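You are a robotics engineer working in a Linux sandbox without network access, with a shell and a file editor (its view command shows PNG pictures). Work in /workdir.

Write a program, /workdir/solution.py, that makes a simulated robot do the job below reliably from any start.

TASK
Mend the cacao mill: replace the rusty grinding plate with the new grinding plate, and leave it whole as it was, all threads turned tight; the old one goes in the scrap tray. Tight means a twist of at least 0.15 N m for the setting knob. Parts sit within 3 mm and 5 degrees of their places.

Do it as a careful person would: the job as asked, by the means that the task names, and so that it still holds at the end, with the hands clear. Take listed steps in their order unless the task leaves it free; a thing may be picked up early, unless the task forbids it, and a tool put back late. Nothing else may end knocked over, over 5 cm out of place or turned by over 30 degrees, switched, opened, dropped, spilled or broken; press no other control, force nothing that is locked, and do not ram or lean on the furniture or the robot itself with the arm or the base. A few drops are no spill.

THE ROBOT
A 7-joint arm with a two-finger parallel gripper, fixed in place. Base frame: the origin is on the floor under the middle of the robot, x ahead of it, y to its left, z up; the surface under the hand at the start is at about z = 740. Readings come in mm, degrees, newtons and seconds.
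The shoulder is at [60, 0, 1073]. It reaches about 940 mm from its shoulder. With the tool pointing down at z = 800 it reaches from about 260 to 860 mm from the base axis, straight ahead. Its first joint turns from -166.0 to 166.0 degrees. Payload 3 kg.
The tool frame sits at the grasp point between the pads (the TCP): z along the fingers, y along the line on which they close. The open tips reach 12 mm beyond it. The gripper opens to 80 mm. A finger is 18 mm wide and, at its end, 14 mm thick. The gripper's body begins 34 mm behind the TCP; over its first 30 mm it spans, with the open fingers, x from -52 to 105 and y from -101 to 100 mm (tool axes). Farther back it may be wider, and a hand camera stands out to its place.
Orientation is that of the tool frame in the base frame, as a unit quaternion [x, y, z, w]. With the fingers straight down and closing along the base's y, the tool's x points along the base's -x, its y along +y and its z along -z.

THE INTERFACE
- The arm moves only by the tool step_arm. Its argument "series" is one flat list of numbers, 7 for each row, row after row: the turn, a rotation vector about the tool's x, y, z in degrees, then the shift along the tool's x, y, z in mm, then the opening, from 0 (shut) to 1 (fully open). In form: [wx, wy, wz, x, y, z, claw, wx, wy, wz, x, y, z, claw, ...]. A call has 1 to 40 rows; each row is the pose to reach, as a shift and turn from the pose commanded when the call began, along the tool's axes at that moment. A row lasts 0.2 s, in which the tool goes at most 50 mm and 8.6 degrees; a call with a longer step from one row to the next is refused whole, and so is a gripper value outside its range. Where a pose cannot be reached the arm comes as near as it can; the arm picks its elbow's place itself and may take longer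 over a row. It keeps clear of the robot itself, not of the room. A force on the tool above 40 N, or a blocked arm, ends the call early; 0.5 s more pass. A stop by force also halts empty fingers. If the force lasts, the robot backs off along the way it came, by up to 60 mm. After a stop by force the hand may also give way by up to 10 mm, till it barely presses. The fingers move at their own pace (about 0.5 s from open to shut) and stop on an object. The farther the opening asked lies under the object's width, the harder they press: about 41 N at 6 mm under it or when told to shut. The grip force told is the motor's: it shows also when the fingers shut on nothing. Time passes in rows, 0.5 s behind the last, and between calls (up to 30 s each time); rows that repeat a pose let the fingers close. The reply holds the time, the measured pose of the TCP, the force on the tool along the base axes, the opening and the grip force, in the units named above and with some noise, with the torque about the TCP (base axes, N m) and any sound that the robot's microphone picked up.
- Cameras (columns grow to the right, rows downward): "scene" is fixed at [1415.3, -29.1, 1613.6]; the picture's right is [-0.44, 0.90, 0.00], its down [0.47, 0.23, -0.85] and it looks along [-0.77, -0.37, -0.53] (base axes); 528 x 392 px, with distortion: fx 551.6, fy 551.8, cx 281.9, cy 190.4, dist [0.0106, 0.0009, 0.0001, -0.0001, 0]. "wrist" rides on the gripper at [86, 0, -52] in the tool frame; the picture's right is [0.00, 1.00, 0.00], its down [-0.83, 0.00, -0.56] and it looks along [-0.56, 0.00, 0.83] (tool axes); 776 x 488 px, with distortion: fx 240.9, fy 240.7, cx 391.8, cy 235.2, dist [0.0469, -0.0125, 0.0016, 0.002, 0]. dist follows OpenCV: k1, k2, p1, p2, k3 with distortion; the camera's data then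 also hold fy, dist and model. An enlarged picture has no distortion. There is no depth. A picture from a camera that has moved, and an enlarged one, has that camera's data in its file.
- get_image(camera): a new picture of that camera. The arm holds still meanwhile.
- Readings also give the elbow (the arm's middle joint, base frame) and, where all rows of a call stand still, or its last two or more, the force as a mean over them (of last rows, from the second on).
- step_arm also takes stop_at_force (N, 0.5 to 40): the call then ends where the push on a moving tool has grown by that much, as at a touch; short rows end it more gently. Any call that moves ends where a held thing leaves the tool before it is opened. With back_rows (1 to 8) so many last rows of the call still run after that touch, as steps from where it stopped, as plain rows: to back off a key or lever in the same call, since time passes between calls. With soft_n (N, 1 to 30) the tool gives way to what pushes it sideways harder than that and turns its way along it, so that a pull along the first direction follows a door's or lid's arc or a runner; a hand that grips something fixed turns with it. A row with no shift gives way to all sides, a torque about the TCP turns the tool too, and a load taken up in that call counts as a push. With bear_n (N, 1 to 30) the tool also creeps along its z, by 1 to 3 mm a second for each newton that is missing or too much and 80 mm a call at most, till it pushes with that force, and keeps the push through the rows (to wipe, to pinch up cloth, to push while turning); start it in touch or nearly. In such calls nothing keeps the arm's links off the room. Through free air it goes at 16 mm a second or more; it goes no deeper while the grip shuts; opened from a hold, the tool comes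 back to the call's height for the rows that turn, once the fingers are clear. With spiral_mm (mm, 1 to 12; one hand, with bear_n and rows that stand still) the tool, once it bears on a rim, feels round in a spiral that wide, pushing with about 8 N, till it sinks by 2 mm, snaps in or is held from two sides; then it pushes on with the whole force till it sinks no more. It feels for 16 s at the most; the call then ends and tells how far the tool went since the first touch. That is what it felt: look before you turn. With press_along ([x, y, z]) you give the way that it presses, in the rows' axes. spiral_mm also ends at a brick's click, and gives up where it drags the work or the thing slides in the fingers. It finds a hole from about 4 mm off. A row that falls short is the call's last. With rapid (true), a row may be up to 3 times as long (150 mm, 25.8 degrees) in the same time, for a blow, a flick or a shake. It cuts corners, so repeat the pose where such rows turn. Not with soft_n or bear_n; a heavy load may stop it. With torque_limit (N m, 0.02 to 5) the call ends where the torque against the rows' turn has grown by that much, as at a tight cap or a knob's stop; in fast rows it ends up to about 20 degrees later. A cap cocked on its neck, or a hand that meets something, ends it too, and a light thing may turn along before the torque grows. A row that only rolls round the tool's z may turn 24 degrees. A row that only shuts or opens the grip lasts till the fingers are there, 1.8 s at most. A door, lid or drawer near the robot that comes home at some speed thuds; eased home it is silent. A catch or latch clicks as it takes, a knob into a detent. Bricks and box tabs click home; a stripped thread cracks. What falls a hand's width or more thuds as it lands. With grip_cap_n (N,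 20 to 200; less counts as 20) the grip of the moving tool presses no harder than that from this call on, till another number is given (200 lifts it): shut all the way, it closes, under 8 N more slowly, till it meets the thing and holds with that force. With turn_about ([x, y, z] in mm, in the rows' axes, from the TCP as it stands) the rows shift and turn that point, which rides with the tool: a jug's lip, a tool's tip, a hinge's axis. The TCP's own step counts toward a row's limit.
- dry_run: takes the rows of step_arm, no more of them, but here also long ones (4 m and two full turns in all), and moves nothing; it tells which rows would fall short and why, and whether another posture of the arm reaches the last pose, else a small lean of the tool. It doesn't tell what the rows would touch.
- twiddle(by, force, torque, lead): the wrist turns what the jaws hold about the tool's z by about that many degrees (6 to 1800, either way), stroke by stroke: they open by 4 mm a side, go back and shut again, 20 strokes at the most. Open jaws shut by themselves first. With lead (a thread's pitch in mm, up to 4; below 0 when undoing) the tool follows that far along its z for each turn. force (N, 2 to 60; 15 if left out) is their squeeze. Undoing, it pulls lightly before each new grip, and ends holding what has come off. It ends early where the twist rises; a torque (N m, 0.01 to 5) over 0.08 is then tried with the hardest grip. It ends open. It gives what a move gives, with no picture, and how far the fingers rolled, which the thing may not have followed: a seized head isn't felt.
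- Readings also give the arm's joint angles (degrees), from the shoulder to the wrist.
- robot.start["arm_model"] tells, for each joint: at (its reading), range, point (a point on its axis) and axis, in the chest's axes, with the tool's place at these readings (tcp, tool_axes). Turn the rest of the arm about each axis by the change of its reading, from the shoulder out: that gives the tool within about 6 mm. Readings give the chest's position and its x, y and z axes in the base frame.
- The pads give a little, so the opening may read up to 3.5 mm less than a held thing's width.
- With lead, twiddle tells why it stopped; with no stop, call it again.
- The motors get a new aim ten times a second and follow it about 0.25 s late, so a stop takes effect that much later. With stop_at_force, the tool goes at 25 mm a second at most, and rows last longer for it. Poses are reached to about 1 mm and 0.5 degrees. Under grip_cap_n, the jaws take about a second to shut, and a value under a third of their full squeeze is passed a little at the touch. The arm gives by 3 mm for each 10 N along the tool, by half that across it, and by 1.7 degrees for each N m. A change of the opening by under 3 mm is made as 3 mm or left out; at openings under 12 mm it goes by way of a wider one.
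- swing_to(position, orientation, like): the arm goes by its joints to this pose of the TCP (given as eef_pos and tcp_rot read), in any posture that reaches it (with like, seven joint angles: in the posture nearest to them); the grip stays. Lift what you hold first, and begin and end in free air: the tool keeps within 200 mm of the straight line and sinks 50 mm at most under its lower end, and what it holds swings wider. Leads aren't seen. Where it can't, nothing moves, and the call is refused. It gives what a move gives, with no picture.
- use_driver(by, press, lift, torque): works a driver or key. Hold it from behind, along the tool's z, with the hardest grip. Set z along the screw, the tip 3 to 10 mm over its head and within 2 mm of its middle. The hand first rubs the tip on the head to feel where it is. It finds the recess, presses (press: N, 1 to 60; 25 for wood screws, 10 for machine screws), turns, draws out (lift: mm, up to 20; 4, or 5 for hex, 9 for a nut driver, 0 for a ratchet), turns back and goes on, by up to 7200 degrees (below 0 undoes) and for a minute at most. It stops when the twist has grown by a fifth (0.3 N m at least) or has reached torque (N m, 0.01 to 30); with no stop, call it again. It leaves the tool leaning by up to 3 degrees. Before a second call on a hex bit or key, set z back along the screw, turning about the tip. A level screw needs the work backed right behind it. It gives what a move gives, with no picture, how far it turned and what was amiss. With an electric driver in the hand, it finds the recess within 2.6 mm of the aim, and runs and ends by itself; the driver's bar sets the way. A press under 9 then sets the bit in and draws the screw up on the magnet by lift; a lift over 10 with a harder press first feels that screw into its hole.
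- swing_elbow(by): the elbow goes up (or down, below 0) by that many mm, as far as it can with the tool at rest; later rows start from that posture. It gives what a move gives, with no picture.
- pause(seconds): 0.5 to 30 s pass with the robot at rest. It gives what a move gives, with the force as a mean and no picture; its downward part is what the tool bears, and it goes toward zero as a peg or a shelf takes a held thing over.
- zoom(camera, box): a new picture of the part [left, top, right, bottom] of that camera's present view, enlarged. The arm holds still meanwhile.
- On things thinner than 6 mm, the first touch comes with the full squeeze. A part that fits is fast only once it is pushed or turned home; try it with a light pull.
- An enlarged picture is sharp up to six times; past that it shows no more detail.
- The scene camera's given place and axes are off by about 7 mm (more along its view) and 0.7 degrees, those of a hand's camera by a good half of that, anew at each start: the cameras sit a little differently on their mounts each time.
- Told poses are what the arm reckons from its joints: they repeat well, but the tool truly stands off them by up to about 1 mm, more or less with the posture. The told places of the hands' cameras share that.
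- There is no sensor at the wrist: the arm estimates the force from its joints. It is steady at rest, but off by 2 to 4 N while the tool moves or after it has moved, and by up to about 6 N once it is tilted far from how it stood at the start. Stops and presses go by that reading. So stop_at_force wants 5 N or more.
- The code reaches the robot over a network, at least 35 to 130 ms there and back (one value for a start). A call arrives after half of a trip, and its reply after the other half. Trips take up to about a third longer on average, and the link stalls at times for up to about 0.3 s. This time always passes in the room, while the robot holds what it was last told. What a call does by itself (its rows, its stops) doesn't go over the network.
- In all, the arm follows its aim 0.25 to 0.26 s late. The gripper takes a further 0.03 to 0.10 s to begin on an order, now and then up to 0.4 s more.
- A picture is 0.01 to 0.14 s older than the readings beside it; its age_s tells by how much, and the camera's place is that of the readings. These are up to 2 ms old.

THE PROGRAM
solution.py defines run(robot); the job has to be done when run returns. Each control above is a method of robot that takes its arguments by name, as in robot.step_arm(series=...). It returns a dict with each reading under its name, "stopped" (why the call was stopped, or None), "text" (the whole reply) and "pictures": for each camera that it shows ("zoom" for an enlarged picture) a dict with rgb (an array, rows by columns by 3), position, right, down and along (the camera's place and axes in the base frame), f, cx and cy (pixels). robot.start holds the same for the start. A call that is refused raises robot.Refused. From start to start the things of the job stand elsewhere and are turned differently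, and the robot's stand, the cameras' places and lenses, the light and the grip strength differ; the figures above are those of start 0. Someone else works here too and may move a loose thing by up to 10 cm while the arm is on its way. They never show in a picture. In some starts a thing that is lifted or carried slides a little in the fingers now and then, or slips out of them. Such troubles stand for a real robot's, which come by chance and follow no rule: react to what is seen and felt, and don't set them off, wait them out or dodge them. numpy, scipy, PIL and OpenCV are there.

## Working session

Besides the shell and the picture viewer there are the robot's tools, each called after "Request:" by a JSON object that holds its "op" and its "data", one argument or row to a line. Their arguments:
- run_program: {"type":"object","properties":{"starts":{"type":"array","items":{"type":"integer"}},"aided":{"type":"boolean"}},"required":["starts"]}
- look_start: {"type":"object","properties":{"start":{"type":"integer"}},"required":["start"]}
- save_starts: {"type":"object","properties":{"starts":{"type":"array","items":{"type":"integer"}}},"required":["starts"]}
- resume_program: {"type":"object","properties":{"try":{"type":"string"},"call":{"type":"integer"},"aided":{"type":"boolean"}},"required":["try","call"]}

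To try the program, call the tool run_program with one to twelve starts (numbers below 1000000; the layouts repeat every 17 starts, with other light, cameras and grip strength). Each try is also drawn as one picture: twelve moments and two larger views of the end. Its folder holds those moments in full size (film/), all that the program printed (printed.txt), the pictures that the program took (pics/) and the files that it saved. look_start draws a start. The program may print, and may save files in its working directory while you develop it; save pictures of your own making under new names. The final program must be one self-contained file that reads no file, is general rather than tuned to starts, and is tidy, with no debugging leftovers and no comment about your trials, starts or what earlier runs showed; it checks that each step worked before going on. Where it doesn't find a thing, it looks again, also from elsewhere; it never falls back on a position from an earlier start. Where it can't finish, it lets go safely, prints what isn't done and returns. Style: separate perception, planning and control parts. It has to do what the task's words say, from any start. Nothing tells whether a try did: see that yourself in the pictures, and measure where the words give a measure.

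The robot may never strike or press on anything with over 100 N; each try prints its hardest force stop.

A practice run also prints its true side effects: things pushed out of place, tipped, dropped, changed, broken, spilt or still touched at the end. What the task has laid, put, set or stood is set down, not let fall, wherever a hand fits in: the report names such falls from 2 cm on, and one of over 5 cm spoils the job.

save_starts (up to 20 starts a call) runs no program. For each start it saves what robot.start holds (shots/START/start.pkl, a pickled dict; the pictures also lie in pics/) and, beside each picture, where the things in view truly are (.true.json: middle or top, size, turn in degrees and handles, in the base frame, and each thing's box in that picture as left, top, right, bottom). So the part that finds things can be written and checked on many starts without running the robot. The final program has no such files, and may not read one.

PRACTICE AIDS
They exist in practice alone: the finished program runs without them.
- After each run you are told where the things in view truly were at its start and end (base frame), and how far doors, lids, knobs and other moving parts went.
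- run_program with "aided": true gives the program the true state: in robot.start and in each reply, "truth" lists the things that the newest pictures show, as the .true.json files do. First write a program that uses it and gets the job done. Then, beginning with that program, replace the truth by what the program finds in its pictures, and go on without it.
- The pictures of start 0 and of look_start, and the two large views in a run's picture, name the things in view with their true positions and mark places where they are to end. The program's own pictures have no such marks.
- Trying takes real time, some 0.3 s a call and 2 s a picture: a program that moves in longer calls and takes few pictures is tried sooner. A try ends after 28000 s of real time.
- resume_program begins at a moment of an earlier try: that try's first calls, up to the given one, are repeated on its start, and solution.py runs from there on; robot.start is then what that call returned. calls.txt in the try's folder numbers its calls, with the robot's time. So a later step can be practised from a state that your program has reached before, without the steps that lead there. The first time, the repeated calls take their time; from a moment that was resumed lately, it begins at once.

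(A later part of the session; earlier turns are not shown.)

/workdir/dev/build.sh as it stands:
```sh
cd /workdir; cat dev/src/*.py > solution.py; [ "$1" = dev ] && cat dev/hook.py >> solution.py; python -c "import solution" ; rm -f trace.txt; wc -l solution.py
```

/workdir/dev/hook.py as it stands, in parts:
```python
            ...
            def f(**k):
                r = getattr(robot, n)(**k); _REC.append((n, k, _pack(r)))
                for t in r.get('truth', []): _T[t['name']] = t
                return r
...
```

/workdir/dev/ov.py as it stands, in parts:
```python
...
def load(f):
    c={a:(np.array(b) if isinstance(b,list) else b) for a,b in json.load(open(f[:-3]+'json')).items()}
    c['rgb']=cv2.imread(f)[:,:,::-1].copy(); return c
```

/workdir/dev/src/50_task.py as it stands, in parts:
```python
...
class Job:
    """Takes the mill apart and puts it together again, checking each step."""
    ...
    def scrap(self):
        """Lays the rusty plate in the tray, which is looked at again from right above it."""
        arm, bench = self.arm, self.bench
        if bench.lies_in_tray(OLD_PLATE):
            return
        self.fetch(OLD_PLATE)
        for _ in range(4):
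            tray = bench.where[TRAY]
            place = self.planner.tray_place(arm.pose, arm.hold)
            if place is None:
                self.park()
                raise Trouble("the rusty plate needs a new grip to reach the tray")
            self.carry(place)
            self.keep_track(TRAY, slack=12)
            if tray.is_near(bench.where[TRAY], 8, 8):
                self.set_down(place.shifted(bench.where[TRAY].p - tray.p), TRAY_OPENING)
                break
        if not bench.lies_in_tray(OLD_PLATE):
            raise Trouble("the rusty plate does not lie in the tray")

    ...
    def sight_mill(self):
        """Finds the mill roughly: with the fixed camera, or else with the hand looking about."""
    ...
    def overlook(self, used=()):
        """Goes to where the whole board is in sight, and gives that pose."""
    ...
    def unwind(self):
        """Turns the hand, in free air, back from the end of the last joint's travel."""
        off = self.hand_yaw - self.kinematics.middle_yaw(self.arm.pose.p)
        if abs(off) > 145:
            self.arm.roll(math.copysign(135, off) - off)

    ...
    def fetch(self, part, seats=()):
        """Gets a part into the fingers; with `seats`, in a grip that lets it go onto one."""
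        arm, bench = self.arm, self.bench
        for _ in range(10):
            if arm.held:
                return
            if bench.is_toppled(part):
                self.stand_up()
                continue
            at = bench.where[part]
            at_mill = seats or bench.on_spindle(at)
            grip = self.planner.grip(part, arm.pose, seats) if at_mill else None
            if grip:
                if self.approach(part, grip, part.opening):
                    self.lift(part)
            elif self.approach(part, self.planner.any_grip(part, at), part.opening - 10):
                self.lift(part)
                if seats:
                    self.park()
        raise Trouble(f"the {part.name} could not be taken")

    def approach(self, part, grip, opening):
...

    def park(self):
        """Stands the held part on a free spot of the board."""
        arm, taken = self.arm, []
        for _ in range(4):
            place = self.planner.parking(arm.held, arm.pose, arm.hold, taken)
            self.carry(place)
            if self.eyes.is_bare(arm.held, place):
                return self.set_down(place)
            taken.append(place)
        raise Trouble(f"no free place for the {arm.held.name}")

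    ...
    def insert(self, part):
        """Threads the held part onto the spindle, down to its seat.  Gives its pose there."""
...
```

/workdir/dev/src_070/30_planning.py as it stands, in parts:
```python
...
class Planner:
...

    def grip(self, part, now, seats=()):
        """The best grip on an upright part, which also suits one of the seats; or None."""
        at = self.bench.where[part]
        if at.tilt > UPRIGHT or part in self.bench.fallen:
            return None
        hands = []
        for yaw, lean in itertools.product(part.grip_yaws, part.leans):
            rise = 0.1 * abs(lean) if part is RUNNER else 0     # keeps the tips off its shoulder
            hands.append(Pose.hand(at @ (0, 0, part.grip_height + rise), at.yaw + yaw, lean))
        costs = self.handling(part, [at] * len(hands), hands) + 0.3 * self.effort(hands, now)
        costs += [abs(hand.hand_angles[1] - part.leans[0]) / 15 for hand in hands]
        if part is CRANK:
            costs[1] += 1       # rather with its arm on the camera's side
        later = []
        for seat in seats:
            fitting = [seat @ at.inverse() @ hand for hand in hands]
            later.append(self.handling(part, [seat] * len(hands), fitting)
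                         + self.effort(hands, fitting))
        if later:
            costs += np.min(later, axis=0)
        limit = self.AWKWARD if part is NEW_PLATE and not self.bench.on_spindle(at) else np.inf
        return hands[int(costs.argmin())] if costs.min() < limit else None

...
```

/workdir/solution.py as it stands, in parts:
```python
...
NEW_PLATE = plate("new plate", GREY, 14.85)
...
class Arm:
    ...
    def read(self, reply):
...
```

```bash
cd /workdir; python3 - <<'EOF'
def sub(f,a,b):
    s=open(f).read(); assert s.count(a)==1,(f,a); open(f,'w').write(s.replace(a,b))
T='dev/src/50_task.py'; P='dev/src/30_planning.py'
sub(P,'''    def grip(self, part, now, seats=()):
        """The best grip on an upright part, which also suits one of the seats; or None."""
''','''    def grip(self, part, now, seats=(), moves=0):
        """The best grip on an upright part, which also suits one of the seats; or None.

        The more `moves` a plate has had for the sake of a better grip, the less good it need be.
        """
''')
sub(P,'costs.min() < limit else None','costs.min() < limit * (1 + moves) else None')
sub(T,'''        arm, bench = self.arm, self.bench
        for _ in range(10):
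            if arm.held:
                return
''','''        arm, bench, laid = self.arm, self.bench, []
        for _ in range(10):
            if arm.held:
                return
''')
sub(T,'self.planner.grip(part, arm.pose, seats) if','self.planner.grip(part, arm.pose, seats, len(laid)) if')
sub(T,'''                if seats:
                    self.park()
''','''                if seats:
                    self.park(avoid=laid if part is NEW_PLATE else ())
                    laid.append(bench.where[part])
''')
sub(T,'''    def park(self):
        """Stands the held part on a free spot of the board."""
        arm, taken = self.arm, []
''','''    def park(self, avoid=()):
        """Stands the held part on a free spot of the board."""
        arm, taken = self.arm, list(avoid)
''')
EOF
sh dev/build.sh; awk 'length>100' solution.py
cat > dev/firstroute.py <<'EOF'
"""is the mill spotted and a first route found, on every saved start?"""
import sys,pickle,glob,numpy as np
from multiprocessing import Pool
sys.dont_write_bytecode=True; sys.path.insert(0,'/workdir'); import solution as S
def one(f):
    st=pickle.load(open(f,'rb')); n=int(f.split('/')[-2])
    class R:
        start=st
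        class Refused(Exception): pass
        def get_image(s,camera): return st
    j=S.Job(R()); a=j.arm; log=[]
    def follow(poses,**o): a.pose=a.aim=poses[-1]; log.append(len(poses)); return True
    roll=a.roll
    def rolled(by): roll(by); a.joints[6]-=by; log.append('roll %.0f'%by)
    a.follow,a.roll,a.raise_elbow=follow,rolled,lambda:None
    try:
        j.unwind(); j.sight_mill(); j.overlook(); res='ok'
    except S.Trouble as e: res='TROUBLE %s'%e
    return n,res,log
if __name__=='__main__':
    fs=[f for f in glob.glob('/workdir/shots/*/start.pkl') if int(f.split('/')[-2])>=int(sys.argv[1])]
    with Pool(2) as P: out=sorted(P.map(one,fs))
    print(len(out),'starts,',sum(r=='ok' for _,r,_ in out),'ok')
    for o in out:
        if o[1]!='ok' or len(o[2])>1: print(o)
EOF
timeout 560 python3 dev/firstroute.py 0
```

```text
2226 solution.py
99 starts, 99 ok
(335, 'ok', [4, 'roll 39', 18])
(352, 'ok', [3, 'roll 14', 14])
(624, 'ok', [4, 'roll 36', 17])
(1708, 'ok', [4, 'roll 22', 15])
(1725, 'ok', [4, 'roll 22', 14])
(1729, 'ok', [3, 'roll 11', 14])
(1746, 'ok', [4, 'roll 24', 13])
(1763, 'ok', [5, 'roll 44', 20])
(1793, 'ok', [4, 'roll 33', 18])
(1831, 'ok', [4, 'roll 28', 16])
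(1848, 'ok', [4, 'roll 37', 16])
(1865, 'ok', [4, 'roll 21', 13])
(1899, 'ok', [3, 'roll 18', 13])
(1933, 'ok', [5, 'roll 40', 17])
```

Request:
{"op": "run_program", "data": {
  "starts": [624,619,1763,1933,1793]
}}

```text
start 624: the program ran to its end; ended at 110 s after 38 calls; force stops 0; side effects: none; picture: runs/073_start624/film.png
truly, at the start (base frame, mm): grinding plate middle [136.0, 629.0, 760.0], turned 111.0 degrees; mill runner middle [8.0, 723.0, 851.0], turned -45.0 degrees; copper hopper middle [8.0, 723.0, 850.0], turned -45.0 degrees; mill crank middle [37.0, 694.0, 898.0], turned -45.0 degrees; setting knob middle [8.0, 723.0, 905.0], turned -45.0 degrees; rusty grinding plate middle [8.0, 723.0, 806.0], turned -45.0 degrees; scrap top [178.0, 496.0, 756.0], turned -45.0 degrees
truly, at the end (base frame, mm): grinding plate middle [136.0, 629.0, 760.0], turned 111.0 degrees; mill runner middle [8.0, 723.0, 851.0], turned -45.0 degrees; copper hopper middle [8.0, 723.0, 850.0], turned -45.0 degrees; mill crank middle [37.0, 694.0, 898.0], turned -45.0 degrees; setting knob middle [8.0, 723.0, 905.0], turned -45.0 degrees; rusty grinding plate middle [8.0, 723.0, 806.0], turned -45.0 degrees; scrap top [178.0, 496.0, 756.0], turned -45.0 degrees
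Setback: the arm did not get through (it fell short)
Setback: the arm did not get through (it fell short)
Setback: the arm did not get through (it fell short)
Setback: no clear route
Setback: the arm did not get through (it fell short)
Setback: the arm did not get through (it fell short)
Setback: no clear route
Setback: the arm did not get through (it fell short)
Stopped: too many setbacks
Not done: find the mill, the tray and the new plate; unscrew the setting knob; take off the crank; take off the runner and hopper; put the rusty plate in the scrap tray; fit the new plate; fit the runner and hopper; fit the crank; screw the setting knob tight; see that the rusty plate is still in the tray

start 619: the program ran to its end; ended at 918 s after 444 calls; force stops 0; side effects: none; picture: runs/073_start619/film.png
truly, at the start (base frame, mm): grinding plate middle [738.0, 449.0, 760.0], turned -161.0 degrees; mill runner middle [503.0, 581.0, 851.0], turned -45.0 degrees; copper hopper middle [503.0, 581.0, 850.0], turned -45.0 degrees; mill crank middle [532.0, 553.0, 898.0], turned -45.0 degrees; setting knob middle [503.0, 581.0, 905.0], turned -45.0 degrees; rusty grinding plate middle [503.0, 581.0, 806.0], turned -45.0 degrees; scrap top [673.0, 355.0, 756.0], turned -45.0 degrees
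truly, at the end (base frame, mm): grinding plate middle [504.0, 581.0, 806.0], turned 135.0 degrees; mill runner middle [503.0, 582.0, 851.0], turned -44.0 degrees; copper hopper middle [503.0, 582.0, 850.0], turned -43.0 degrees; mill crank middle [531.0, 554.0, 899.0], turned -46.0 degrees; setting knob middle [504.0, 581.0, 904.0], turned -40.0 degrees; rusty grinding plate middle [664.0, 367.0, 764.0], turned -50.0 degrees; scrap top [673.0, 355.0, 756.0], turned -45.0 degrees; cacao mill stand middle [504.0, 581.0, 830.0], turned -45.0 degrees; cacao mill work board middle [475.0, 553.0, 746.0], turned -45.0 degrees
Done: find the mill, the tray and the new plate
Done: unscrew the setting knob
Done: take off the crank
Done: take off the runner and hopper
Done: put the rusty plate in the scrap tray
Done: fit the new plate
Done: fit the runner and hopper
Done: fit the crank
Done: screw the setting knob tight
Done: see that the rusty plate is still in the tray

start 1763: the program ran to its end; ended at 108 s after 37 calls; force stops 0; side effects: none; picture: runs/073_start1763/film.png
truly, at the start (base frame, mm): grinding plate middle [136.0, 629.0, 760.0], turned 111.0 degrees; mill runner middle [8.0, 723.0, 851.0], turned -45.0 degrees; copper hopper middle [8.0, 723.0, 850.0], turned -45.0 degrees; mill crank middle [37.0, 694.0, 898.0], turned -45.0 degrees; setting knob middle [8.0, 723.0, 905.0], turned -45.0 degrees; rusty grinding plate middle [8.0, 723.0, 806.0], turned -45.0 degrees; scrap top [178.0, 496.0, 756.0], turned -45.0 degrees
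truly, at the end (base frame, mm): grinding plate middle [136.0, 629.0, 760.0], turned 111.0 degrees; mill runner middle [8.0, 723.0, 851.0], turned -45.0 degrees; copper hopper middle [8.0, 723.0, 850.0], turned -45.0 degrees; mill crank middle [37.0, 694.0, 898.0], turned -45.0 degrees; setting knob middle [8.0, 723.0, 905.0], turned -45.0 degrees; rusty grinding plate middle [8.0, 723.0, 806.0], turned -45.0 degrees; scrap top [178.0, 496.0, 756.0], turned -45.0 degrees
Setback: the arm did not get through (it fell short)
Setback: the arm did not get through (it fell short)
Setback: the arm did not get through (it fell short)
Setback: no clear route
Setback: the arm did not get through (it fell short)
Setback: the arm did not get through (it fell short)
Setback: the arm did not get through (it fell short)
Setback: no clear route
Stopped: too many setbacks
Not done: find the mill, the tray and the new plate; unscrew the setting knob; take off the crank; take off the runner and hopper; put the rusty plate in the scrap tray; fit the new plate; fit the runner and hopper; fit the crank; screw the setting knob tight; see that the rusty plate is still in the tray

start 1933: the program ran to its end; ended at 111 s after 38 calls; force stops 0; side effects: none; picture: runs/073_start1933/film.png
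truly, at the start (base frame, mm): grinding plate middle [136.0, 629.0, 760.0], turned 111.0 degrees; mill runner middle [8.0, 723.0, 851.0], turned -45.0 degrees; copper hopper middle [8.0, 723.0, 850.0], turned -45.0 degrees; mill crank middle [37.0, 694.0, 898.0], turned -45.0 degrees; setting knob middle [8.0, 723.0, 905.0], turned -45.0 degrees; rusty grinding plate middle [8.0, 723.0, 806.0], turned -45.0 degrees; scrap top [178.0, 496.0, 756.0], turned -45.0 degrees
truly, at the end (base frame, mm): grinding plate middle [136.0, 629.0, 760.0], turned 111.0 degrees; mill runner middle [8.0, 723.0, 851.0], turned -45.0 degrees; copper hopper middle [8.0, 723.0, 850.0], turned -45.0 degrees; mill crank middle [37.0, 694.0, 898.0], turned -45.0 degrees; setting knob middle [8.0, 723.0, 905.0], turned -45.0 degrees; rusty grinding plate middle [8.0, 723.0, 806.0], turned -45.0 degrees; scrap top [178.0, 496.0, 756.0], turned -45.0 degrees
Setback: the arm did not get through (it fell short)
Setback: the arm did not get through (it fell short)
Setback: the arm did not get through (it fell short)
Setback: no clear route
Setback: the arm did not get through (it fell short)
Setback: the arm did not get through (it fell short)
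Setback: no clear route
Setback: the arm did not get through (it fell short)
Stopped: too many setbacks
Not done: find the mill, the tray and the new plate; unscrew the setting knob; take off the crank; take off the runner and hopper; put the rusty plate in the scrap tray; fit the new plate; fit the runner and hopper; fit the crank; screw the setting knob tight; see that the rusty plate is still in the tray

start 1793: the program ran to its end; ended at 110 s after 37 calls; force stops 0; side effects: none; picture: runs/073_start1793/film.png
truly, at the start (base frame, mm): grinding plate middle [370.0, 575.0, 760.0], turned 169.0 degrees; mill runner middle [150.0, 652.0, 851.0], turned -45.0 degrees; copper hopper middle [150.0, 652.0, 850.0], turned -45.0 degrees; mill crank middle [178.0, 624.0, 898.0], turned -45.0 degrees; setting knob middle [150.0, 652.0, 905.0], turned -45.0 degrees; rusty grinding plate middle [150.0, 652.0, 806.0], turned -45.0 degrees; scrap top [320.0, 426.0, 756.0], turned -45.0 degrees
truly, at the end (base frame, mm): grinding plate middle [370.0, 575.0, 760.0], turned 169.0 degrees; mill runner middle [150.0, 652.0, 851.0], turned -45.0 degrees; copper hopper middle [150.0, 652.0, 850.0], turned -45.0 degrees; mill crank middle [178.0, 624.0, 898.0], turned -45.0 degrees; setting knob middle [150.0, 652.0, 905.0], turned -45.0 degrees; rusty grinding plate middle [150.0, 652.0, 806.0], turned -45.0 degrees; scrap top [320.0, 426.0, 756.0], turned -45.0 degrees
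Setback: the arm did not get through (it fell short)
Setback: the arm did not get through (it fell short)
Setback: the arm did not get through (it fell short)
Setback: no clear route
Setback: the arm did not get through (it fell short)
Setback: the arm did not get through (it fell short)
Setback: the arm did not get through (it fell short)
Setback: no clear route
Stopped: too many setbacks
Not done: find the mill, the tray and the new plate; unscrew the setting knob; take off the crank; take off the runner and hopper; put the rusty plate in the scrap tray; fit the new plate; fit the runner and hopper; fit the crank; screw the setting knob tight; see that the rusty plate is still in the tray
```

```bash
cd /workdir; ls; ls runs | tail -20; cat runs/073_start624/calls.txt | head -40; cat runs/073_start624/printed.txt | head -30
```

```text
dev
pics
runs
shots
solution.py
start0
069_start600
069_start611
069_start614
070_start617
070_start618
070_start619
070_start620
070_start621
070_start622
070_start623
070_start624
070_start625
070_start626
070_start627
070_start628
073_start1763
073_start1793
073_start1933
073_start619
073_start624
1 1.4 s step_arm
2 1.5 s get_image
3 9.7 s step_arm
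4 11.1 s step_arm
5 12.1 s step_arm
6 12.2 s get_image
7 18.9 s step_arm
8 20.2 s step_arm
9 21.2 s step_arm
10 25.9 s step_arm
11 26.1 s get_image
12 33.1 s step_arm
13 34.5 s step_arm
14 35.5 s step_arm
15 39.3 s step_arm
16 39.5 s get_image
17 52.4 s step_arm
18 53.4 s step_arm
19 53.5 s get_image
20 62.5 s step_arm
21 63.9 s step_arm
22 64.9 s step_arm
23 65.0 s get_image
24 70.6 s step_arm
25 70.7 s get_image
26 77.4 s step_arm
27 78.8 s step_arm
28 79.8 s step_arm
29 83.7 s step_arm
30 83.8 s get_image
31 96.2 s step_arm
32 97.2 s step_arm
33 97.3 s get_image
34 105.1 s step_arm
35 106.5 s step_arm
36 107.4 s step_arm
37 108.8 s step_arm
38 109.8 s step_arm
Setback: the arm did not get through (it fell short)
Setback: the arm did not get through (it fell short)
Setback: the arm did not get through (it fell short)
Setback: no clear route
Setback: the arm did not get through (it fell short)
Setback: the arm did not get through (it fell short)
Setback: no clear route
Setback: the arm did not get through (it fell short)
Stopped: too many setbacks
Not done: find the mill, the tray and the new plate; unscrew the setting knob; take off the crank; take off the runner and hopper; put the rusty plate in the scrap tray; fit the new plate; fit the runner and hopper; fit the crank; screw the setting knob tight; see that the rusty plate is still in the tray
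```

```bash
cd /workdir; wc -l dev/src/*.py; cat dev/src/00_head.py dev/src/30_planning.py
```

```text
   241 dev/src/00_head.py
   300 dev/src/10_things.py
   559 dev/src/20_perception.py
   431 dev/src/30_planning.py
   113 dev/src/40_control.py
   582 dev/src/50_task.py
  2226 total
"""Mend the cacao mill: swap the rusty grinding plate for the new one.

The mill is a stack on a fixed spindle: plate, runner (which carries the hopper), crank and
setting knob.  The upper parts are taken off and parked on the work board, the plates are
exchanged with the hand leaning so that the spindle passes between the gripper and its camera,
and the stack is rebuilt.  Each part is looked at before it is gripped, in the fingers, and after
it is let go.  After a setback the step is taken up again from what is then seen.

The file holds, in this order: geometry, the shapes of the things, perception, planning, control
and the job.  Lengths are in mm, angles in degrees, forces in N and twists in N m.
"""
import contextlib
import functools
import itertools
import math
from dataclasses import dataclass, replace

import cv2
import numpy as np
from scipy.spatial import ConvexHull
from scipy.spatial.transform import Rotation


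class Trouble(Exception):
    """A step could not be done."""


class NoWay(Trouble):
    """No motion that is in reach and clear was found."""


class Slipped(Trouble):
    """The held part has left the fingers."""

    def __init__(self, part, pose):
        super().__init__(f"the {part.name} slipped out of the fingers")
        self.part, self.pose = part, pose


# =================================================================================================
# Geometry
# =================================================================================================

UP = np.array([0.0, 0.0, 1.0])


def turn(axes, degrees):
    return Rotation.from_euler(axes, degrees, degrees=True).as_matrix()


def wrap(angle, period=360.0):
    """The angle nearest to zero that differs from this one by whole periods."""
    return (angle + period / 2) % period - period / 2


def heading(yaw):
    return np.array([math.cos(math.radians(yaw)), math.sin(math.radians(yaw)), 0.0])


def azimuth(vector):
    return math.degrees(math.atan2(vector[1], vector[0]))


def tipped(toward, degrees):
    """The turn that tips an upright thing toward a heading."""
    return Rotation.from_rotvec(degrees * heading(toward + 90), degrees=True).as_matrix()


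def unit(vectors):
    return vectors / np.maximum(np.linalg.norm(vectors, axis=-1, keepdims=True), 1e-9)


def apart(a, b):
    """Level distance between two points."""
    return float(np.hypot(a[0] - b[0], a[1] - b[1]))


def grid(centre, radius, step):
    """Points on a level disc."""
    ticks = np.arange(-radius, radius + 1, step)
    points = np.array([(x, y, 0) for x in ticks for y in ticks], float)
    return centre + points[np.hypot(points[:, 0], points[:, 1]) <= radius]


class Pose:
    """A rigid frame: origin p, axes in the columns of R.  `@` applies it to poses or points."""

    def __init__(self, p=(0, 0, 0), R=None):
        self.p = np.array(p, float)
        self.R = np.eye(3) if R is None else np.array(R, float)

    @classmethod
    def level(cls, p, yaw):
        return cls(p, turn("z", yaw))

    @classmethod
    def hand(cls, p, yaw, lean=0.0, roll=0.0):
        """A tool pose, fingers down.  The camera faces `yaw`; a negative lean raises it."""
        return cls(p, turn("ZYX", [yaw, -lean, roll]) @ turn("y", 180))

    @classmethod
    def of_tool(cls, readings):
        return cls(readings["eef_pos"], Rotation.from_quat(readings["tcp_rot"]).as_matrix())

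    def __matmul__(self, other):
        if isinstance(other, Pose):
            return Pose(self.p + self.R @ other.p, self.R @ other.R)
        return np.asarray(other, float) @ self.R.T + self.p

    def inverse(self):
        return Pose(-self.R.T @ self.p, self.R.T)

    def shifted(self, by):
        return Pose(self.p + by, self.R)

    def raised(self, by):
        return Pose(self.p + by * UP, self.R)

    def nudged(self, change):
        """Shifted by (x, y, z) and turned by a rotation vector, both in its own axes."""
        return self @ Pose(change[:3], Rotation.from_rotvec(change[3:], degrees=True).as_matrix())

    def spun(self, by):
        """Turned about its own z."""
        return self.nudged((0, 0, 0, 0, 0, by))

    def toward(self, other, share):
        """The pose that lies a share of the way to another."""
        twist = Rotation.from_matrix(self.R.T @ other.R).as_rotvec()
        return Pose(self.p + share * (other.p - self.p),
                    self.R @ Rotation.from_rotvec(share * twist).as_matrix())

    def distance_to(self, other):
        return float(np.linalg.norm(other.p - self.p))

    def angle_to(self, other):
        return math.degrees(Rotation.from_matrix(self.R.T @ other.R).magnitude())

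    def is_near(self, other, distance, angle):
        """Whether another pose is within a level distance and an angle of this one."""
        return apart(self.p, other.p) < distance and self.angle_to(other) < angle

    @property
    def yaw(self):
        return azimuth(self.R[:, 0])

    @property
    def tilt(self):
        return math.degrees(math.acos(np.clip(self.R[2, 2], -1, 1)))

    @property
    def hand_angles(self):
        """Yaw, lean and roll of a tool pose."""
        x, y, z = self.R.T
        return np.degrees([math.atan2(-x[1], -x[0]), math.atan2(-x[2], math.hypot(x[0], x[1])),
                           math.atan2(y[2], -z[2])])


class Box:
    """A box, grown by `rounding` on every side."""

    def __init__(self, low, high, pose=Pose(), rounding=0.0):
        self.low, self.high = np.array(low, float), np.array(high, float)
        self.pose, self.rounding = pose, rounding

    def placed(self, pose):
        return Box(self.low, self.high, pose @ self.pose, self.rounding)

    def corners(self):
        return self.pose @ list(itertools.product(*zip(self.low, self.high)))

    def distance(self, points):
        local = (points - self.pose.p) @ self.pose.R
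        out = np.maximum(self.low - local, local - self.high)
        outside = np.linalg.norm(np.maximum(out, 0), axis=-1)
        return outside + np.minimum(out.max(axis=-1), 0) - self.rounding


class Drum:
    """A cylinder about its frame's z, hollow where it has a bore."""

    def __init__(self, radius, bottom, top, bore=0.0, pose=Pose()):
        self.radius, self.bottom, self.top, self.bore, self.pose = radius, bottom, top, bore, pose

    def placed(self, pose):
        return Drum(self.radius, self.bottom, self.top, self.bore, pose @ self.pose)

    def corners(self):
        return self.pose @ dots(ring(self.radius, self.bottom), ring(self.radius, self.top))

    def distance(self, points):
        local = (points - self.pose.p) @ self.pose.R
        r, z = np.hypot(local[..., 0], local[..., 1]), local[..., 2]
        side = np.maximum(r - self.radius, self.bore - r) if self.bore else r - self.radius
        end = np.maximum(z - self.top, self.bottom - z)
        outside = np.hypot(np.maximum(side, 0), np.maximum(end, 0))
        return outside + np.minimum(np.maximum(side, end), 0)


# An edge is an array with a row of (point, tangent, radius) for every `step` mm.  With a radius
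# it stands for a round bar, whose outline depends on where it is seen from.

def line(a, b, radius=0.0, step=1.5):
    a, b = np.array(a, float), np.array(b, float)
    count = max(2, round(np.linalg.norm(b - a) / step))
    shares = (np.arange(count)[:, None] + 0.5) / count
    return np.hstack([a + shares * (b - a), np.tile([*unit(b - a), radius], (count, 1))])


def loop(corners, radius=0.0, step=1.5):
    return np.vstack([line(corners[k - 1], corners[k], radius, step) for k in range(len(corners))])


def square(half, z, radius=0.0, step=1.5):
    corners = [(half, half, z), (-half, half, z), (-half, -half, z), (half, -half, z)]
    return loop(corners, radius, step)


def ring(radius, z, step=2.0):
    angles = np.linspace(0, 2 * math.pi, round(2 * math.pi * radius / step), endpoint=False)
    cos, sin, zero = np.cos(angles), np.sin(angles), 0 * angles
    return np.column_stack([radius * cos, radius * sin, zero + z, -sin, cos, zero, zero])


def sides(radius, bottom, top, x=0.0, step=1.5):
    """The flanks of an upright cylinder."""
    return line((x, 0, bottom), (x, 0, top), radius, step)


def uprights(half, bottom, top, radius):
    """The four upright edges of a square post."""
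    return np.vstack([line((x, y, bottom), (x, y, top), radius)
                      for x in (-half, half) for y in (-half, half)])


def dots(*edges, count=24):
    """A few points, spread evenly along the edges."""
    points = np.vstack(edges)[:, :3]
    return points[np.linspace(0, len(points), count, endpoint=False).astype(int)]


# =================================================================================================
# Planning
# =================================================================================================

def excess(values, scale):
    """A cost that grows with the square of what lies above zero."""
    return (np.maximum(0, values) / scale) ** 2


class Kinematics:
    """The arm's joints, from the robot's own model, and balls that cover its links."""

    HAND_LENGTH = 260.0

    def __init__(self, start):
        model = start["arm_model"]
        origin, axes = np.array(start["chest position"]), np.array(start["chest axes"])
        self.at = np.array(model["at"], float)
        self.low, self.high = np.array(model["range"], float).T
        self.points = origin + np.array(model["point"]) @ axes
        self.axes = unit(np.array(model["axis"]) @ axes)
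        self.tool = Pose.of_tool(start)
        self.shoulder = self.points[0]

        elbow, wrist, flange = self.points[3], self.points[5], self.points[6]
        hinge, forearm, pitch, spin = self.axes[3:]
        balls = [(3, elbow + side * hinge, 62) for side in (-65, 0, 65)]
        balls += [(4, wrist - back * forearm, 58) for back in (200, 260, 320)]
        balls += [(4, wrist - back * forearm + side * pitch, 45)
                  for back in (0, 60, 120) for side in (-60, 0, 60)]
        balls += [(5, wrist, 55)] + [(5, flange - back * spin, 56) for back in (50, 100, 130)]
        self.ball_links, self.ball_centres, self.ball_radii = map(np.array, zip(*balls))

    def motions(self, joints):
        """How each link has moved from the model's posture, for rows of joint angles."""
        R, p = np.tile(np.eye(3), (len(joints), 1, 1)), np.zeros((len(joints), 3))
        links = []
        for point, axis, change in zip(self.points, self.axes, np.radians(joints - self.at).T):
            step = Rotation.from_rotvec(change[:, None] * axis).as_matrix()
            p = p + np.einsum("nij,nj->ni", R, point - step @ point)
            R = R @ step
            links.append((R, p))
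        return links

    def balls(self, joints):
        links = self.motions(joints)
        return np.stack([links[k][0] @ centre + links[k][1]
                         for k, centre in zip(self.ball_links, self.ball_centres)], axis=1)

    def bearing(self, point):
        return azimuth(point - self.shoulder)

    def middle_yaw(self, point):
        """The tool's yaw at a point, with the last joint in the middle of its travel."""
        return self.bearing(point) - (self.low[6] + self.high[6]) / 2

    def wound_yaw(self, pose):
        """The tool's yaw, counted within the travel of the last joint."""
        middle = self.middle_yaw(pose.p)
        return middle + wrap(pose.hand_angles[0] - middle)

    def solve(self, poses):
        """Elbow-up joint angles for the poses, and whether each one is reached.

        The hand begins upright and leans by degrees, which keeps the wrist from flipping.
        """
        wrists = np.array([pose @ (0, 0, -self.HAND_LENGTH) for pose in poses])
        angles = np.array([pose.hand_angles for pose in poses])
        joints = np.tile([0.0, 25, 0, 100, 0, 55, 0], (len(poses), 1))
        joints[:, 0] = [self.bearing(pose.p) for pose in poses]
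        joints[:, 6] = joints[:, 0] - [self.wound_yaw(pose) for pose in poses]
        relaxing = np.array([0, 0, 0.3, 0, 0.08, 0, 0])
        for share in np.clip(np.linspace(-0.2, 2.0, 26), 0, 1):
            axes = turn("ZYX", angles * [1, -share, share]) @ turn("y", 180)
            goal = wrists + self.HAND_LENGTH * axes[:, :, 2]
            error, jacobian = self.linearise(joints, goal, axes)
            across = jacobian.transpose(0, 2, 1)
            inverse = across @ np.linalg.inv(jacobian @ across + 1e-3 * np.eye(6))
            drift = -relaxing * np.radians(joints)
            error_left = error - np.einsum("nij,nj->ni", jacobian, drift)
            step = drift + np.einsum("nij,nj->ni", inverse, error_left)
            step /= np.maximum(1, np.abs(step).max(axis=1, keepdims=True) / 0.4)
            joints = np.clip(joints + np.degrees(step), self.low, self.high)
        return joints, np.linalg.norm(error, axis=1) < 0.012

    def linearise(self, joints, goal, axes):
        """The tool's error, with 300 mm counting as a radian, and how the joints change it."""
        links = self.motions(joints)
        R, p = links[-1]
        tcp = R @ self.tool.p + p
        twist = Rotation.from_matrix(axes @ (R @ self.tool.R).transpose(0, 2, 1)).as_rotvec()
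        jacobian = np.zeros((len(joints), 6, 7))
        for k, (R, p) in enumerate(links):
            axis = R @ self.axes[k]
            jacobian[:, :3, k] = np.cross(axis, tcp - (R @ self.points[k] + p)) / 300
            jacobian[:, 3:, k] = axis
        return np.hstack([(goal - tcp) / 300, twist]), jacobian

    def strain(self, joints):
        """A cost for postures near a joint's end, a stretched elbow or a straight wrist."""
        room = np.minimum(joints - self.low, self.high - joints).min(axis=1)
        elbow, wrist = joints[:, 3], np.hypot(joints[:, 5], 0.25 * joints[:, 4])
        cost = excess(35 - room, 15) + excess(65 - elbow, 20) + excess(28 - wrist, 10)
        cost += (joints[:, 2] / 50) ** 2 + (joints[:, 4] / 120) ** 2
        return np.where((room < 8) | (elbow < 31), np.inf, cost)


# Balls (x, y, z, radius in the tool frame) that cover the gripper's body and its camera.
BODY_BALLS = np.array(
    [(0, y, z, r) for y in range(-84, 85, 21) for z, r in ((-54, 21), (-78, 25), (-102, 30))]
    + [(-43, y, z, 12) for y in (-14, 0, 14) for z in (-54, -74)]
    + [(92, 0, -66, 21), (58, 0, -83, 12)], float)


def hand_balls(opening=FULL_OPENING):
    fingers = [(0, side * (opening / 2 + out), z, radius)
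               for side in (-1, 1) for out, z, radius in ((5, 2, 12), (14, -20, 14))]
    return np.vstack([BODY_BALLS, fingers])


def body_bottom(hand):
    """The height of the lowest point of the gripper's body and camera."""
    return ((hand @ BODY_BALLS[:, :3])[:, 2] - BODY_BALLS[:, 3]).min()


def clearance(centres, radii, obstacles):
    """The least gap between balls (rows of them, one row for a pose) and the obstacles."""
< truncated lines 376-415 >
...np.inf
        ends = np.cumsum([len(option) for option in options])
        return np.array([part.max() for part in np.split(cost, ends[:-1])])

    def elbow_sags(self, joints, pose):
        """Whether the arm has come near something that it would clear better with its elbow up."""
        gap, planned = self.arm_gaps(np.vstack([joints, self.kinematics.solve([pose])[0]]))
        return gap < min(90, planned - 8)

    def effort(self, poses, others):
        """A small cost for turning the hand between each pose and its counterpart, or one pose."""
        yaw = self.kinematics.wound_yaw
        others = itertools.repeat(others) if isinstance(others, Pose) else others
        return np.array([abs(yaw(a) - yaw(b)) / 180 for a, b in zip(poses, others)])

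    def handling(self, part, places, hands, opening=None, least_gap=HAND_GAP):
        """The cost of each hand pose that takes up, or lets go of, the part at its place."""
        bench = self.bench
        ignore = [RUNNER if part is HOPPER else part]
        if bench.on_spindle(places[0]):
            ignore += bench.mill
        options = [[hand, hand.raised(bench.headroom(part, place))]
                   for place, hand in zip(places, hands)]
        return self.costs(options, opening or part.opening, ignore, least_gap)

    # --- Where to look from ---

    def viewpoints(self, point, distance, count, now, used=(), leans=(-40, -20, 0, 15),
                   facing=None, loaded=False):
        """Tool poses that show a point clear of the fingers and their load, from unused sides."""
        if loaded:
            sights = [(-14, 30), (-14, -30)]
        else:
            sights = [(-18, 0), (-4, 0)] if distance < 400 else [(-18, 0)]
        poses = []
        for yaw, lean, sight in itertools.product(ANY_YAW, leans, sights):
            R = Pose.hand((0, 0, 0), yaw, lean).R
            poses.append(Pose(point - R @ (CAMERA_AT + distance * turn("yx", sight) @ UP), R))
        costs = self.costs([[pose] for pose in poses]) + 0.3 * self.effort(poses, now)
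        gaps = hand_gaps(poses, hand_balls(), self.bench.obstacles())
        costs[gaps < (100 if loaded else 30)] = np.inf
        if facing is not None:
            costs += [abs(wrap(pose.hand_angles[0] - facing)) / 30 for pose in poses]
        chosen = []
        for _ in range(count):
            repeats = [sum(3 * math.exp(-(pose.angle_to(other) / 70) ** 2)
                           for other in (*used, *chosen)) for pose in poses]
            chosen.append(cheapest(poses, costs + repeats, "look"))
        return sorted(chosen, key=self.kinematics.wound_yaw)

    # --- How to take hold ---

    def grip(self, part, now, seats=(), moves=0):
        """The best grip on an upright part, which also suits one of the seats; or None.

        The more `moves` a plate has had for the sake of a better grip, the less good it need be.
        """
        at = self.bench.where[part]
        if at.tilt > UPRIGHT or part in self.bench.fallen:
            return None
        hands = []
        for yaw, lean in itertools.product(part.grip_yaws, part.leans):
            rise = 0.1 * abs(lean) if part is RUNNER else 0     # keeps the tips off its shoulder
            hands.append(Pose.hand(at @ (0, 0, part.grip_height + rise), at.yaw + yaw, lean))
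        costs = self.handling(part, [at] * len(hands), hands) + 0.3 * self.effort(hands, now)
        costs += [abs(hand.hand_angles[1] - part.leans[0]) / 15 for hand in hands]
        if part is CRANK:
            costs[1] += 1       # rather with its arm on the camera's side
        later = []
        for seat in seats:
            fitting = [seat @ at.inverse() @ hand for hand in hands]
            later.append(self.handling(part, [seat] * len(hands), fitting)
                         + self.effort(hands, fitting))
        if later:
            costs += np.min(later, axis=0)
        limit = self.AWKWARD if part is NEW_PLATE and not self.bench.on_spindle(at) else np.inf
        return hands[int(costs.argmin())] if costs.min() < limit * (1 + moves) else None

    def any_grip(self, part, at):
        """A grip that serves to lay a fallen, tilted or awkwardly placed part down afresh."""
        height = part.grip_height - 2 if part in PLATES else part.grip_height
        places = [((0, 0, height), part.grip_yaws, 0)]
        places += [(handle, ANY_YAW, 2) for handle in part.handles]
        floor, hands, costs = part.bottom(at), [], []

        @functools.cache
        def leaning(lean):
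            """The cost of a lean; the rusty plate has to reach the tray with it."""
            hold, cost = Pose.hand((0, 0, height), 0, lean).inverse(), math.hypot(1, lean / 10)
            return cost + (min(self.tray_places(hold)[1].min(), 30) if part is OLD_PLATE else 0)

        for (point, yaws, cost), lean in itertools.product(places, range(-180, 180, 5)):
            for hand in (at @ Pose.hand(point, yaw, lean) for yaw in yaws):
                yaw, slant, roll = hand.hand_angles
                if abs(slant) >= 62 or abs(roll) >= 15:
                    continue
                for short in (0, 6):
                    grip = Pose.hand(hand @ (0, 0, -short), yaw, slant)
                    tips = grip @ [(-9, 0, 12), (9, 0, 12)]
                    grip = grip.raised(max(0, floor + 1.5 - tips[:, 2].min()))
                    if body_bottom(grip) > floor + 5:
                        hands.append(grip)
                        costs.append(cost + short + leaning(lean) + abs(roll) / 3)
        if hands:
            costs += self.handling(part, [at] * len(hands), hands, part.opening - 10, least_gap=0)
        return cheapest(hands, costs, f"take the {part.name}")

    def pinch(self, now):
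        """A grip on the seated hopper's rim, with the gripper's body just clear of the spindle."""
        runner = self.bench.where[RUNNER]
        rim = np.r_[runner.p[:2], self.bench.level + SPINDLE_TOP + 3 - FINGER_LENGTH]
        hands = [Pose.hand(rim, yaw, lean) for yaw in ANY_YAW for lean in (0, 10, -10)]
        costs = self.handling(HOPPER, [runner] * len(hands), hands) + self.effort(hands, now)
        costs += [abs(hand.hand_angles[1]) / 10 for hand in hands]
        return cheapest(hands, costs, "centre the hopper")

    def righting(self, at):
        """The grip on the toppled hopper, and the angle by which to swing it up."""
        lying = Pose(at.p, turn("ZY", (azimuth(at.R[:, 2]), at.tilt)))
        options = [(lying @ Pose.hand((0, 0, 48), yaw, lean * way), at.tilt - left)
                   for yaw, way in ((0, 1), (180, -1)) for lean in range(30, 101, 10)
                   for left in (0, 10, 20, 30)]
        paths = [self.swing(at, grip, angle, 4) for grip, angle in options]
        costs = self.costs([[path[0].raised(Bench.HOVER), *path] for path in paths],
                           ignore=(RUNNER,))
        costs += [excess(at.tilt - angle, 12) for _, angle in options]
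        costs[[min(map(body_bottom, path)) < TOPPLED.bottom(at) + 8 for path in paths]] = np.inf
        return cheapest(options, costs, "stand the runner up")

    @staticmethod
    def swing(at, grip, angle, count):
        """Hand poses that swing the toppled hopper up, about the rim of the runner's foot."""
        toward = azimuth(at.R[:, 2])
        foot = at.p + turn("ZY", (toward, at.tilt)) @ (28, 0, -3)
        return [Pose(foot + 10 * share * UP, tipped(toward, -angle * share)) @ grip.shifted(-foot)
                for share in np.linspace(0, 1, count)]

    # --- Where to set down ---

    def attitude(self, part, hold):
        """The most upright pose that the hand can give the held part on a level top at z = 0."""
        lean = math.degrees(math.atan2(-hold.R[0, 2], -hold.R[2, 2]))
        pose = Pose(R=hold.R.T @ turn("y", lean - np.clip(lean, *self.LEANS)) @ hold.R)
        return pose.raised(-part.bottom(pose))

    def parking(self, part, now, hold, taken=()):
        """A free place on the board for the held part, out of the way of the work."""
        at, attitude = now @ hold, self.attitude(part, hold)
        yaw = now.hand_angles[0] - (attitude @ hold.inverse()).hand_angles[0]
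        lying = attitude.tilt > 25      # it may then fall on its side again, and need another grip
        widest = 180 if lying else 90 if part in (CRANK, *PLATES) or at.tilt > UPRIGHT else 0
        centres = grid(self.bench.where[STAND].p, 440, 40 if lying else 20)
        options = []
        for spin in range(-widest, widest + 1, 45):
            costs = self.crowding(part, centres, yaw + spin, taken)
            costs += np.linalg.norm((centres - at.p)[:, :2], axis=1) / 150 + abs(spin) / 180
            options += [(cost, Pose.level(centre, yaw + spin) @ attitude)
                        for cost, centre in zip(costs, centres) if np.isfinite(cost)]
        if not options:
            raise Trouble(f"no free place for the {part.name}")
        costs, places = zip(*sorted(options, key=lambda option: option[0])[:400])
        hands = [place @ hold.inverse() for place in places]
        costs = costs + self.handling(part, places, hands)
        if lying:
            lean = max(self.LEANS) if hands[0].hand_angles[1] < 0 else min(self.LEANS)
            again = [Pose.hand(hand.p, hand.hand_angles[0], lean) for hand in hands]
            costs += np.minimum(self.handling(part, places, again), 30)
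        return cheapest(places, costs, f"set the {part.name} down")

    def crowding(self, part, centres, yaw, taken):
        """The cost of standing the part at each of the centres, by what is round it."""
        bench, footprint = self.bench, np.array(part.footprint)
        feet, radii = centres[:, None] + (footprint * (1, 1, 0)) @ turn("z", -yaw), footprint[:, 2]
        kept_free = [Drum(55, 0, 20, pose=pose) for pose in (*taken, bench.where[TRAY])]
        gap = clearance(feet + 5 * UP, radii, bench.obstacles() + kept_free)
        edge = (bench.margins(feet).min(axis=-1) - radii).min(axis=1)
        reach = np.linalg.norm((centres - self.kinematics.shoulder)[:, :2], axis=1)
        costs = excess(70 - gap, 25) + excess(50 - edge, 20) + excess(reach - 765, 14)

        # The leaning hand that carries a plate needs room.
        room = 200 if part is RUNNER else 150
        for thing in (TRAY, NEW_PLATE) if part in (KNOB, CRANK) else (TRAY, NEW_PLATE, STAND):
            if thing in bench.where:
                costs += excess(room - np.linalg.norm(centres - bench.where[thing].p, axis=1), 40)
        return np.where((edge > 15) & (gap > 20) & (reach > 330) & (reach < 830), costs, np.inf)

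    def tray_places(self, hold):
        """Places for the rusty plate in the tray, with their costs for this hold on it."""
        tray = self.bench.where[TRAY]
        places = [Pose.level(tray @ (x, y, TRAY_FLOOR), yaw) for yaw in range(0, 360, 10)
                  for x in (-16, 0, 16) for y in (-16, 0, 16)]
        hands = [place @ hold.inverse() for place in places]
        costs = self.handling(OLD_PLATE, places, hands, TRAY_OPENING)
        return places, costs + [apart(place.p, tray.p) / 20 for place in places]

    def tray_place(self, now, hold):
        """The best place in the tray for the held rusty plate; or None."""
        places, costs = self.tray_places(hold)
        costs += self.effort([place @ hold.inverse() for place in places], now)
        return places[int(costs.argmin())] if costs.min() < self.AWKWARD else None

    def seat(self, part, now, hold):
        """The seat that the held part can best be brought to; or None."""
        seats = self.bench.seats(part)
        hands = [seat @ hold.inverse() for seat in seats]
        costs = self.handling(part, seats, hands) + self.effort(hands, now)
        return seats[int(costs.argmin())] if np.isfinite(costs).any() else None

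    # --- How to get there.  A waypoint is (x, y, z, yaw, lean, roll). ---

    def route(self, start, start_yaw, goal, balls):
        """Tool poses along the shortest clear way, one for a row."""
        first = np.r_[start.p, start_yaw, start.hand_angles[1:]]
        last = np.r_[goal.p, self.kinematics.wound_yaw(goal), goal.hand_angles[1:]]
        obstacles = [*self.bench.obstacles(), self.bench.table]
        end_gaps = np.minimum(hand_gaps([start, goal], balls, obstacles) - 2, 10)
        least_bend = min(50, self.kinematics.solve([start, goal])[0][:, 3].min() - 3)

        @functools.cache
        def is_clear(a, b):
            steps = np.linspace(a, b, 2 + int(self.rows(np.subtract(b, a)) * 2))
            poses = [Pose.hand(step[:3], *step[3:]) for step in steps]
            wanted = self.ROUTE_GAP
            for end, gap in zip((first, last), end_gaps):
                away = np.hypot(*(steps - end)[:, :2].T) + np.abs(steps - end)[:, 3:].sum(axis=1)
                wanted = np.minimum(wanted, gap + 0.15 * away)
            if (hand_gaps(poses, balls, obstacles) < wanted).any():
                return False
            joints, reached = self.kinematics.solve(poses[::-2])
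            smooth = np.abs(np.diff(joints, axis=0)).max(initial=0) < 30
            return (smooth and reached.all() and joints[:, 3].min() > least_bend
                    and self.arm_gaps(joints).min() > self.ARM_GAP)

        for way in self.ways(first, last):
            legs = [(a, b) for a, b in zip(way, way[1:]) if (a != b).any()]
            if all(is_clear(tuple(a), tuple(b)) for a, b in legs):
                return [pose for a, b in legs for pose in self.leg(a, b)]
        raise NoWay("no clear route")

    def ways(self, first, last):
        """Lists of waypoints that go up, across (perhaps round a corner) and down; short first."""
        up, middle = np.r_[UP, 0, 0, 0], (first + last) / 2
        outward = np.r_[heading(self.kinematics.bearing(middle[:3])), 0, 0, 0]
        corners = [[]] + [[middle * [1, 1, 1, 1, lean, 1] + rise * up + out * outward]
                          for rise in (0, 60, 120, 200, 300) for out in (0, -70, -150, 70)
                          for lean in (1, 0)]
        lifts = (0, 20, 45, 80, 120, 170, 230)
        ways = [np.array([first, first + rise * up, *corner, last + fall * up, last])
                for corner in corners for rise in lifts for fall in lifts]
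        ways.sort(key=lambda way: sum(map(self.rows, np.diff(way, axis=0))) + 4 * len(way))
        return ways

    @staticmethod
    def rows(change):
        """How many rows the change between two waypoints takes at travelling speed."""
        return max(np.linalg.norm(change[:3]) / 28, np.abs(change[3:]).sum() / 7.5)

    def leg(self, first, last):
        """Poses from one waypoint to the next, easing in and out."""
        middles = np.arange(math.ceil(self.rows(last - first)) + 2) + 0.5
        steps = np.minimum(np.minimum(middles, middles[::-1]), 2)
        shares = np.cumsum(steps) / steps.sum()
        return [Pose.hand(at[:3], *at[3:]) for at in first + shares[:, None] * (last - first)]
```

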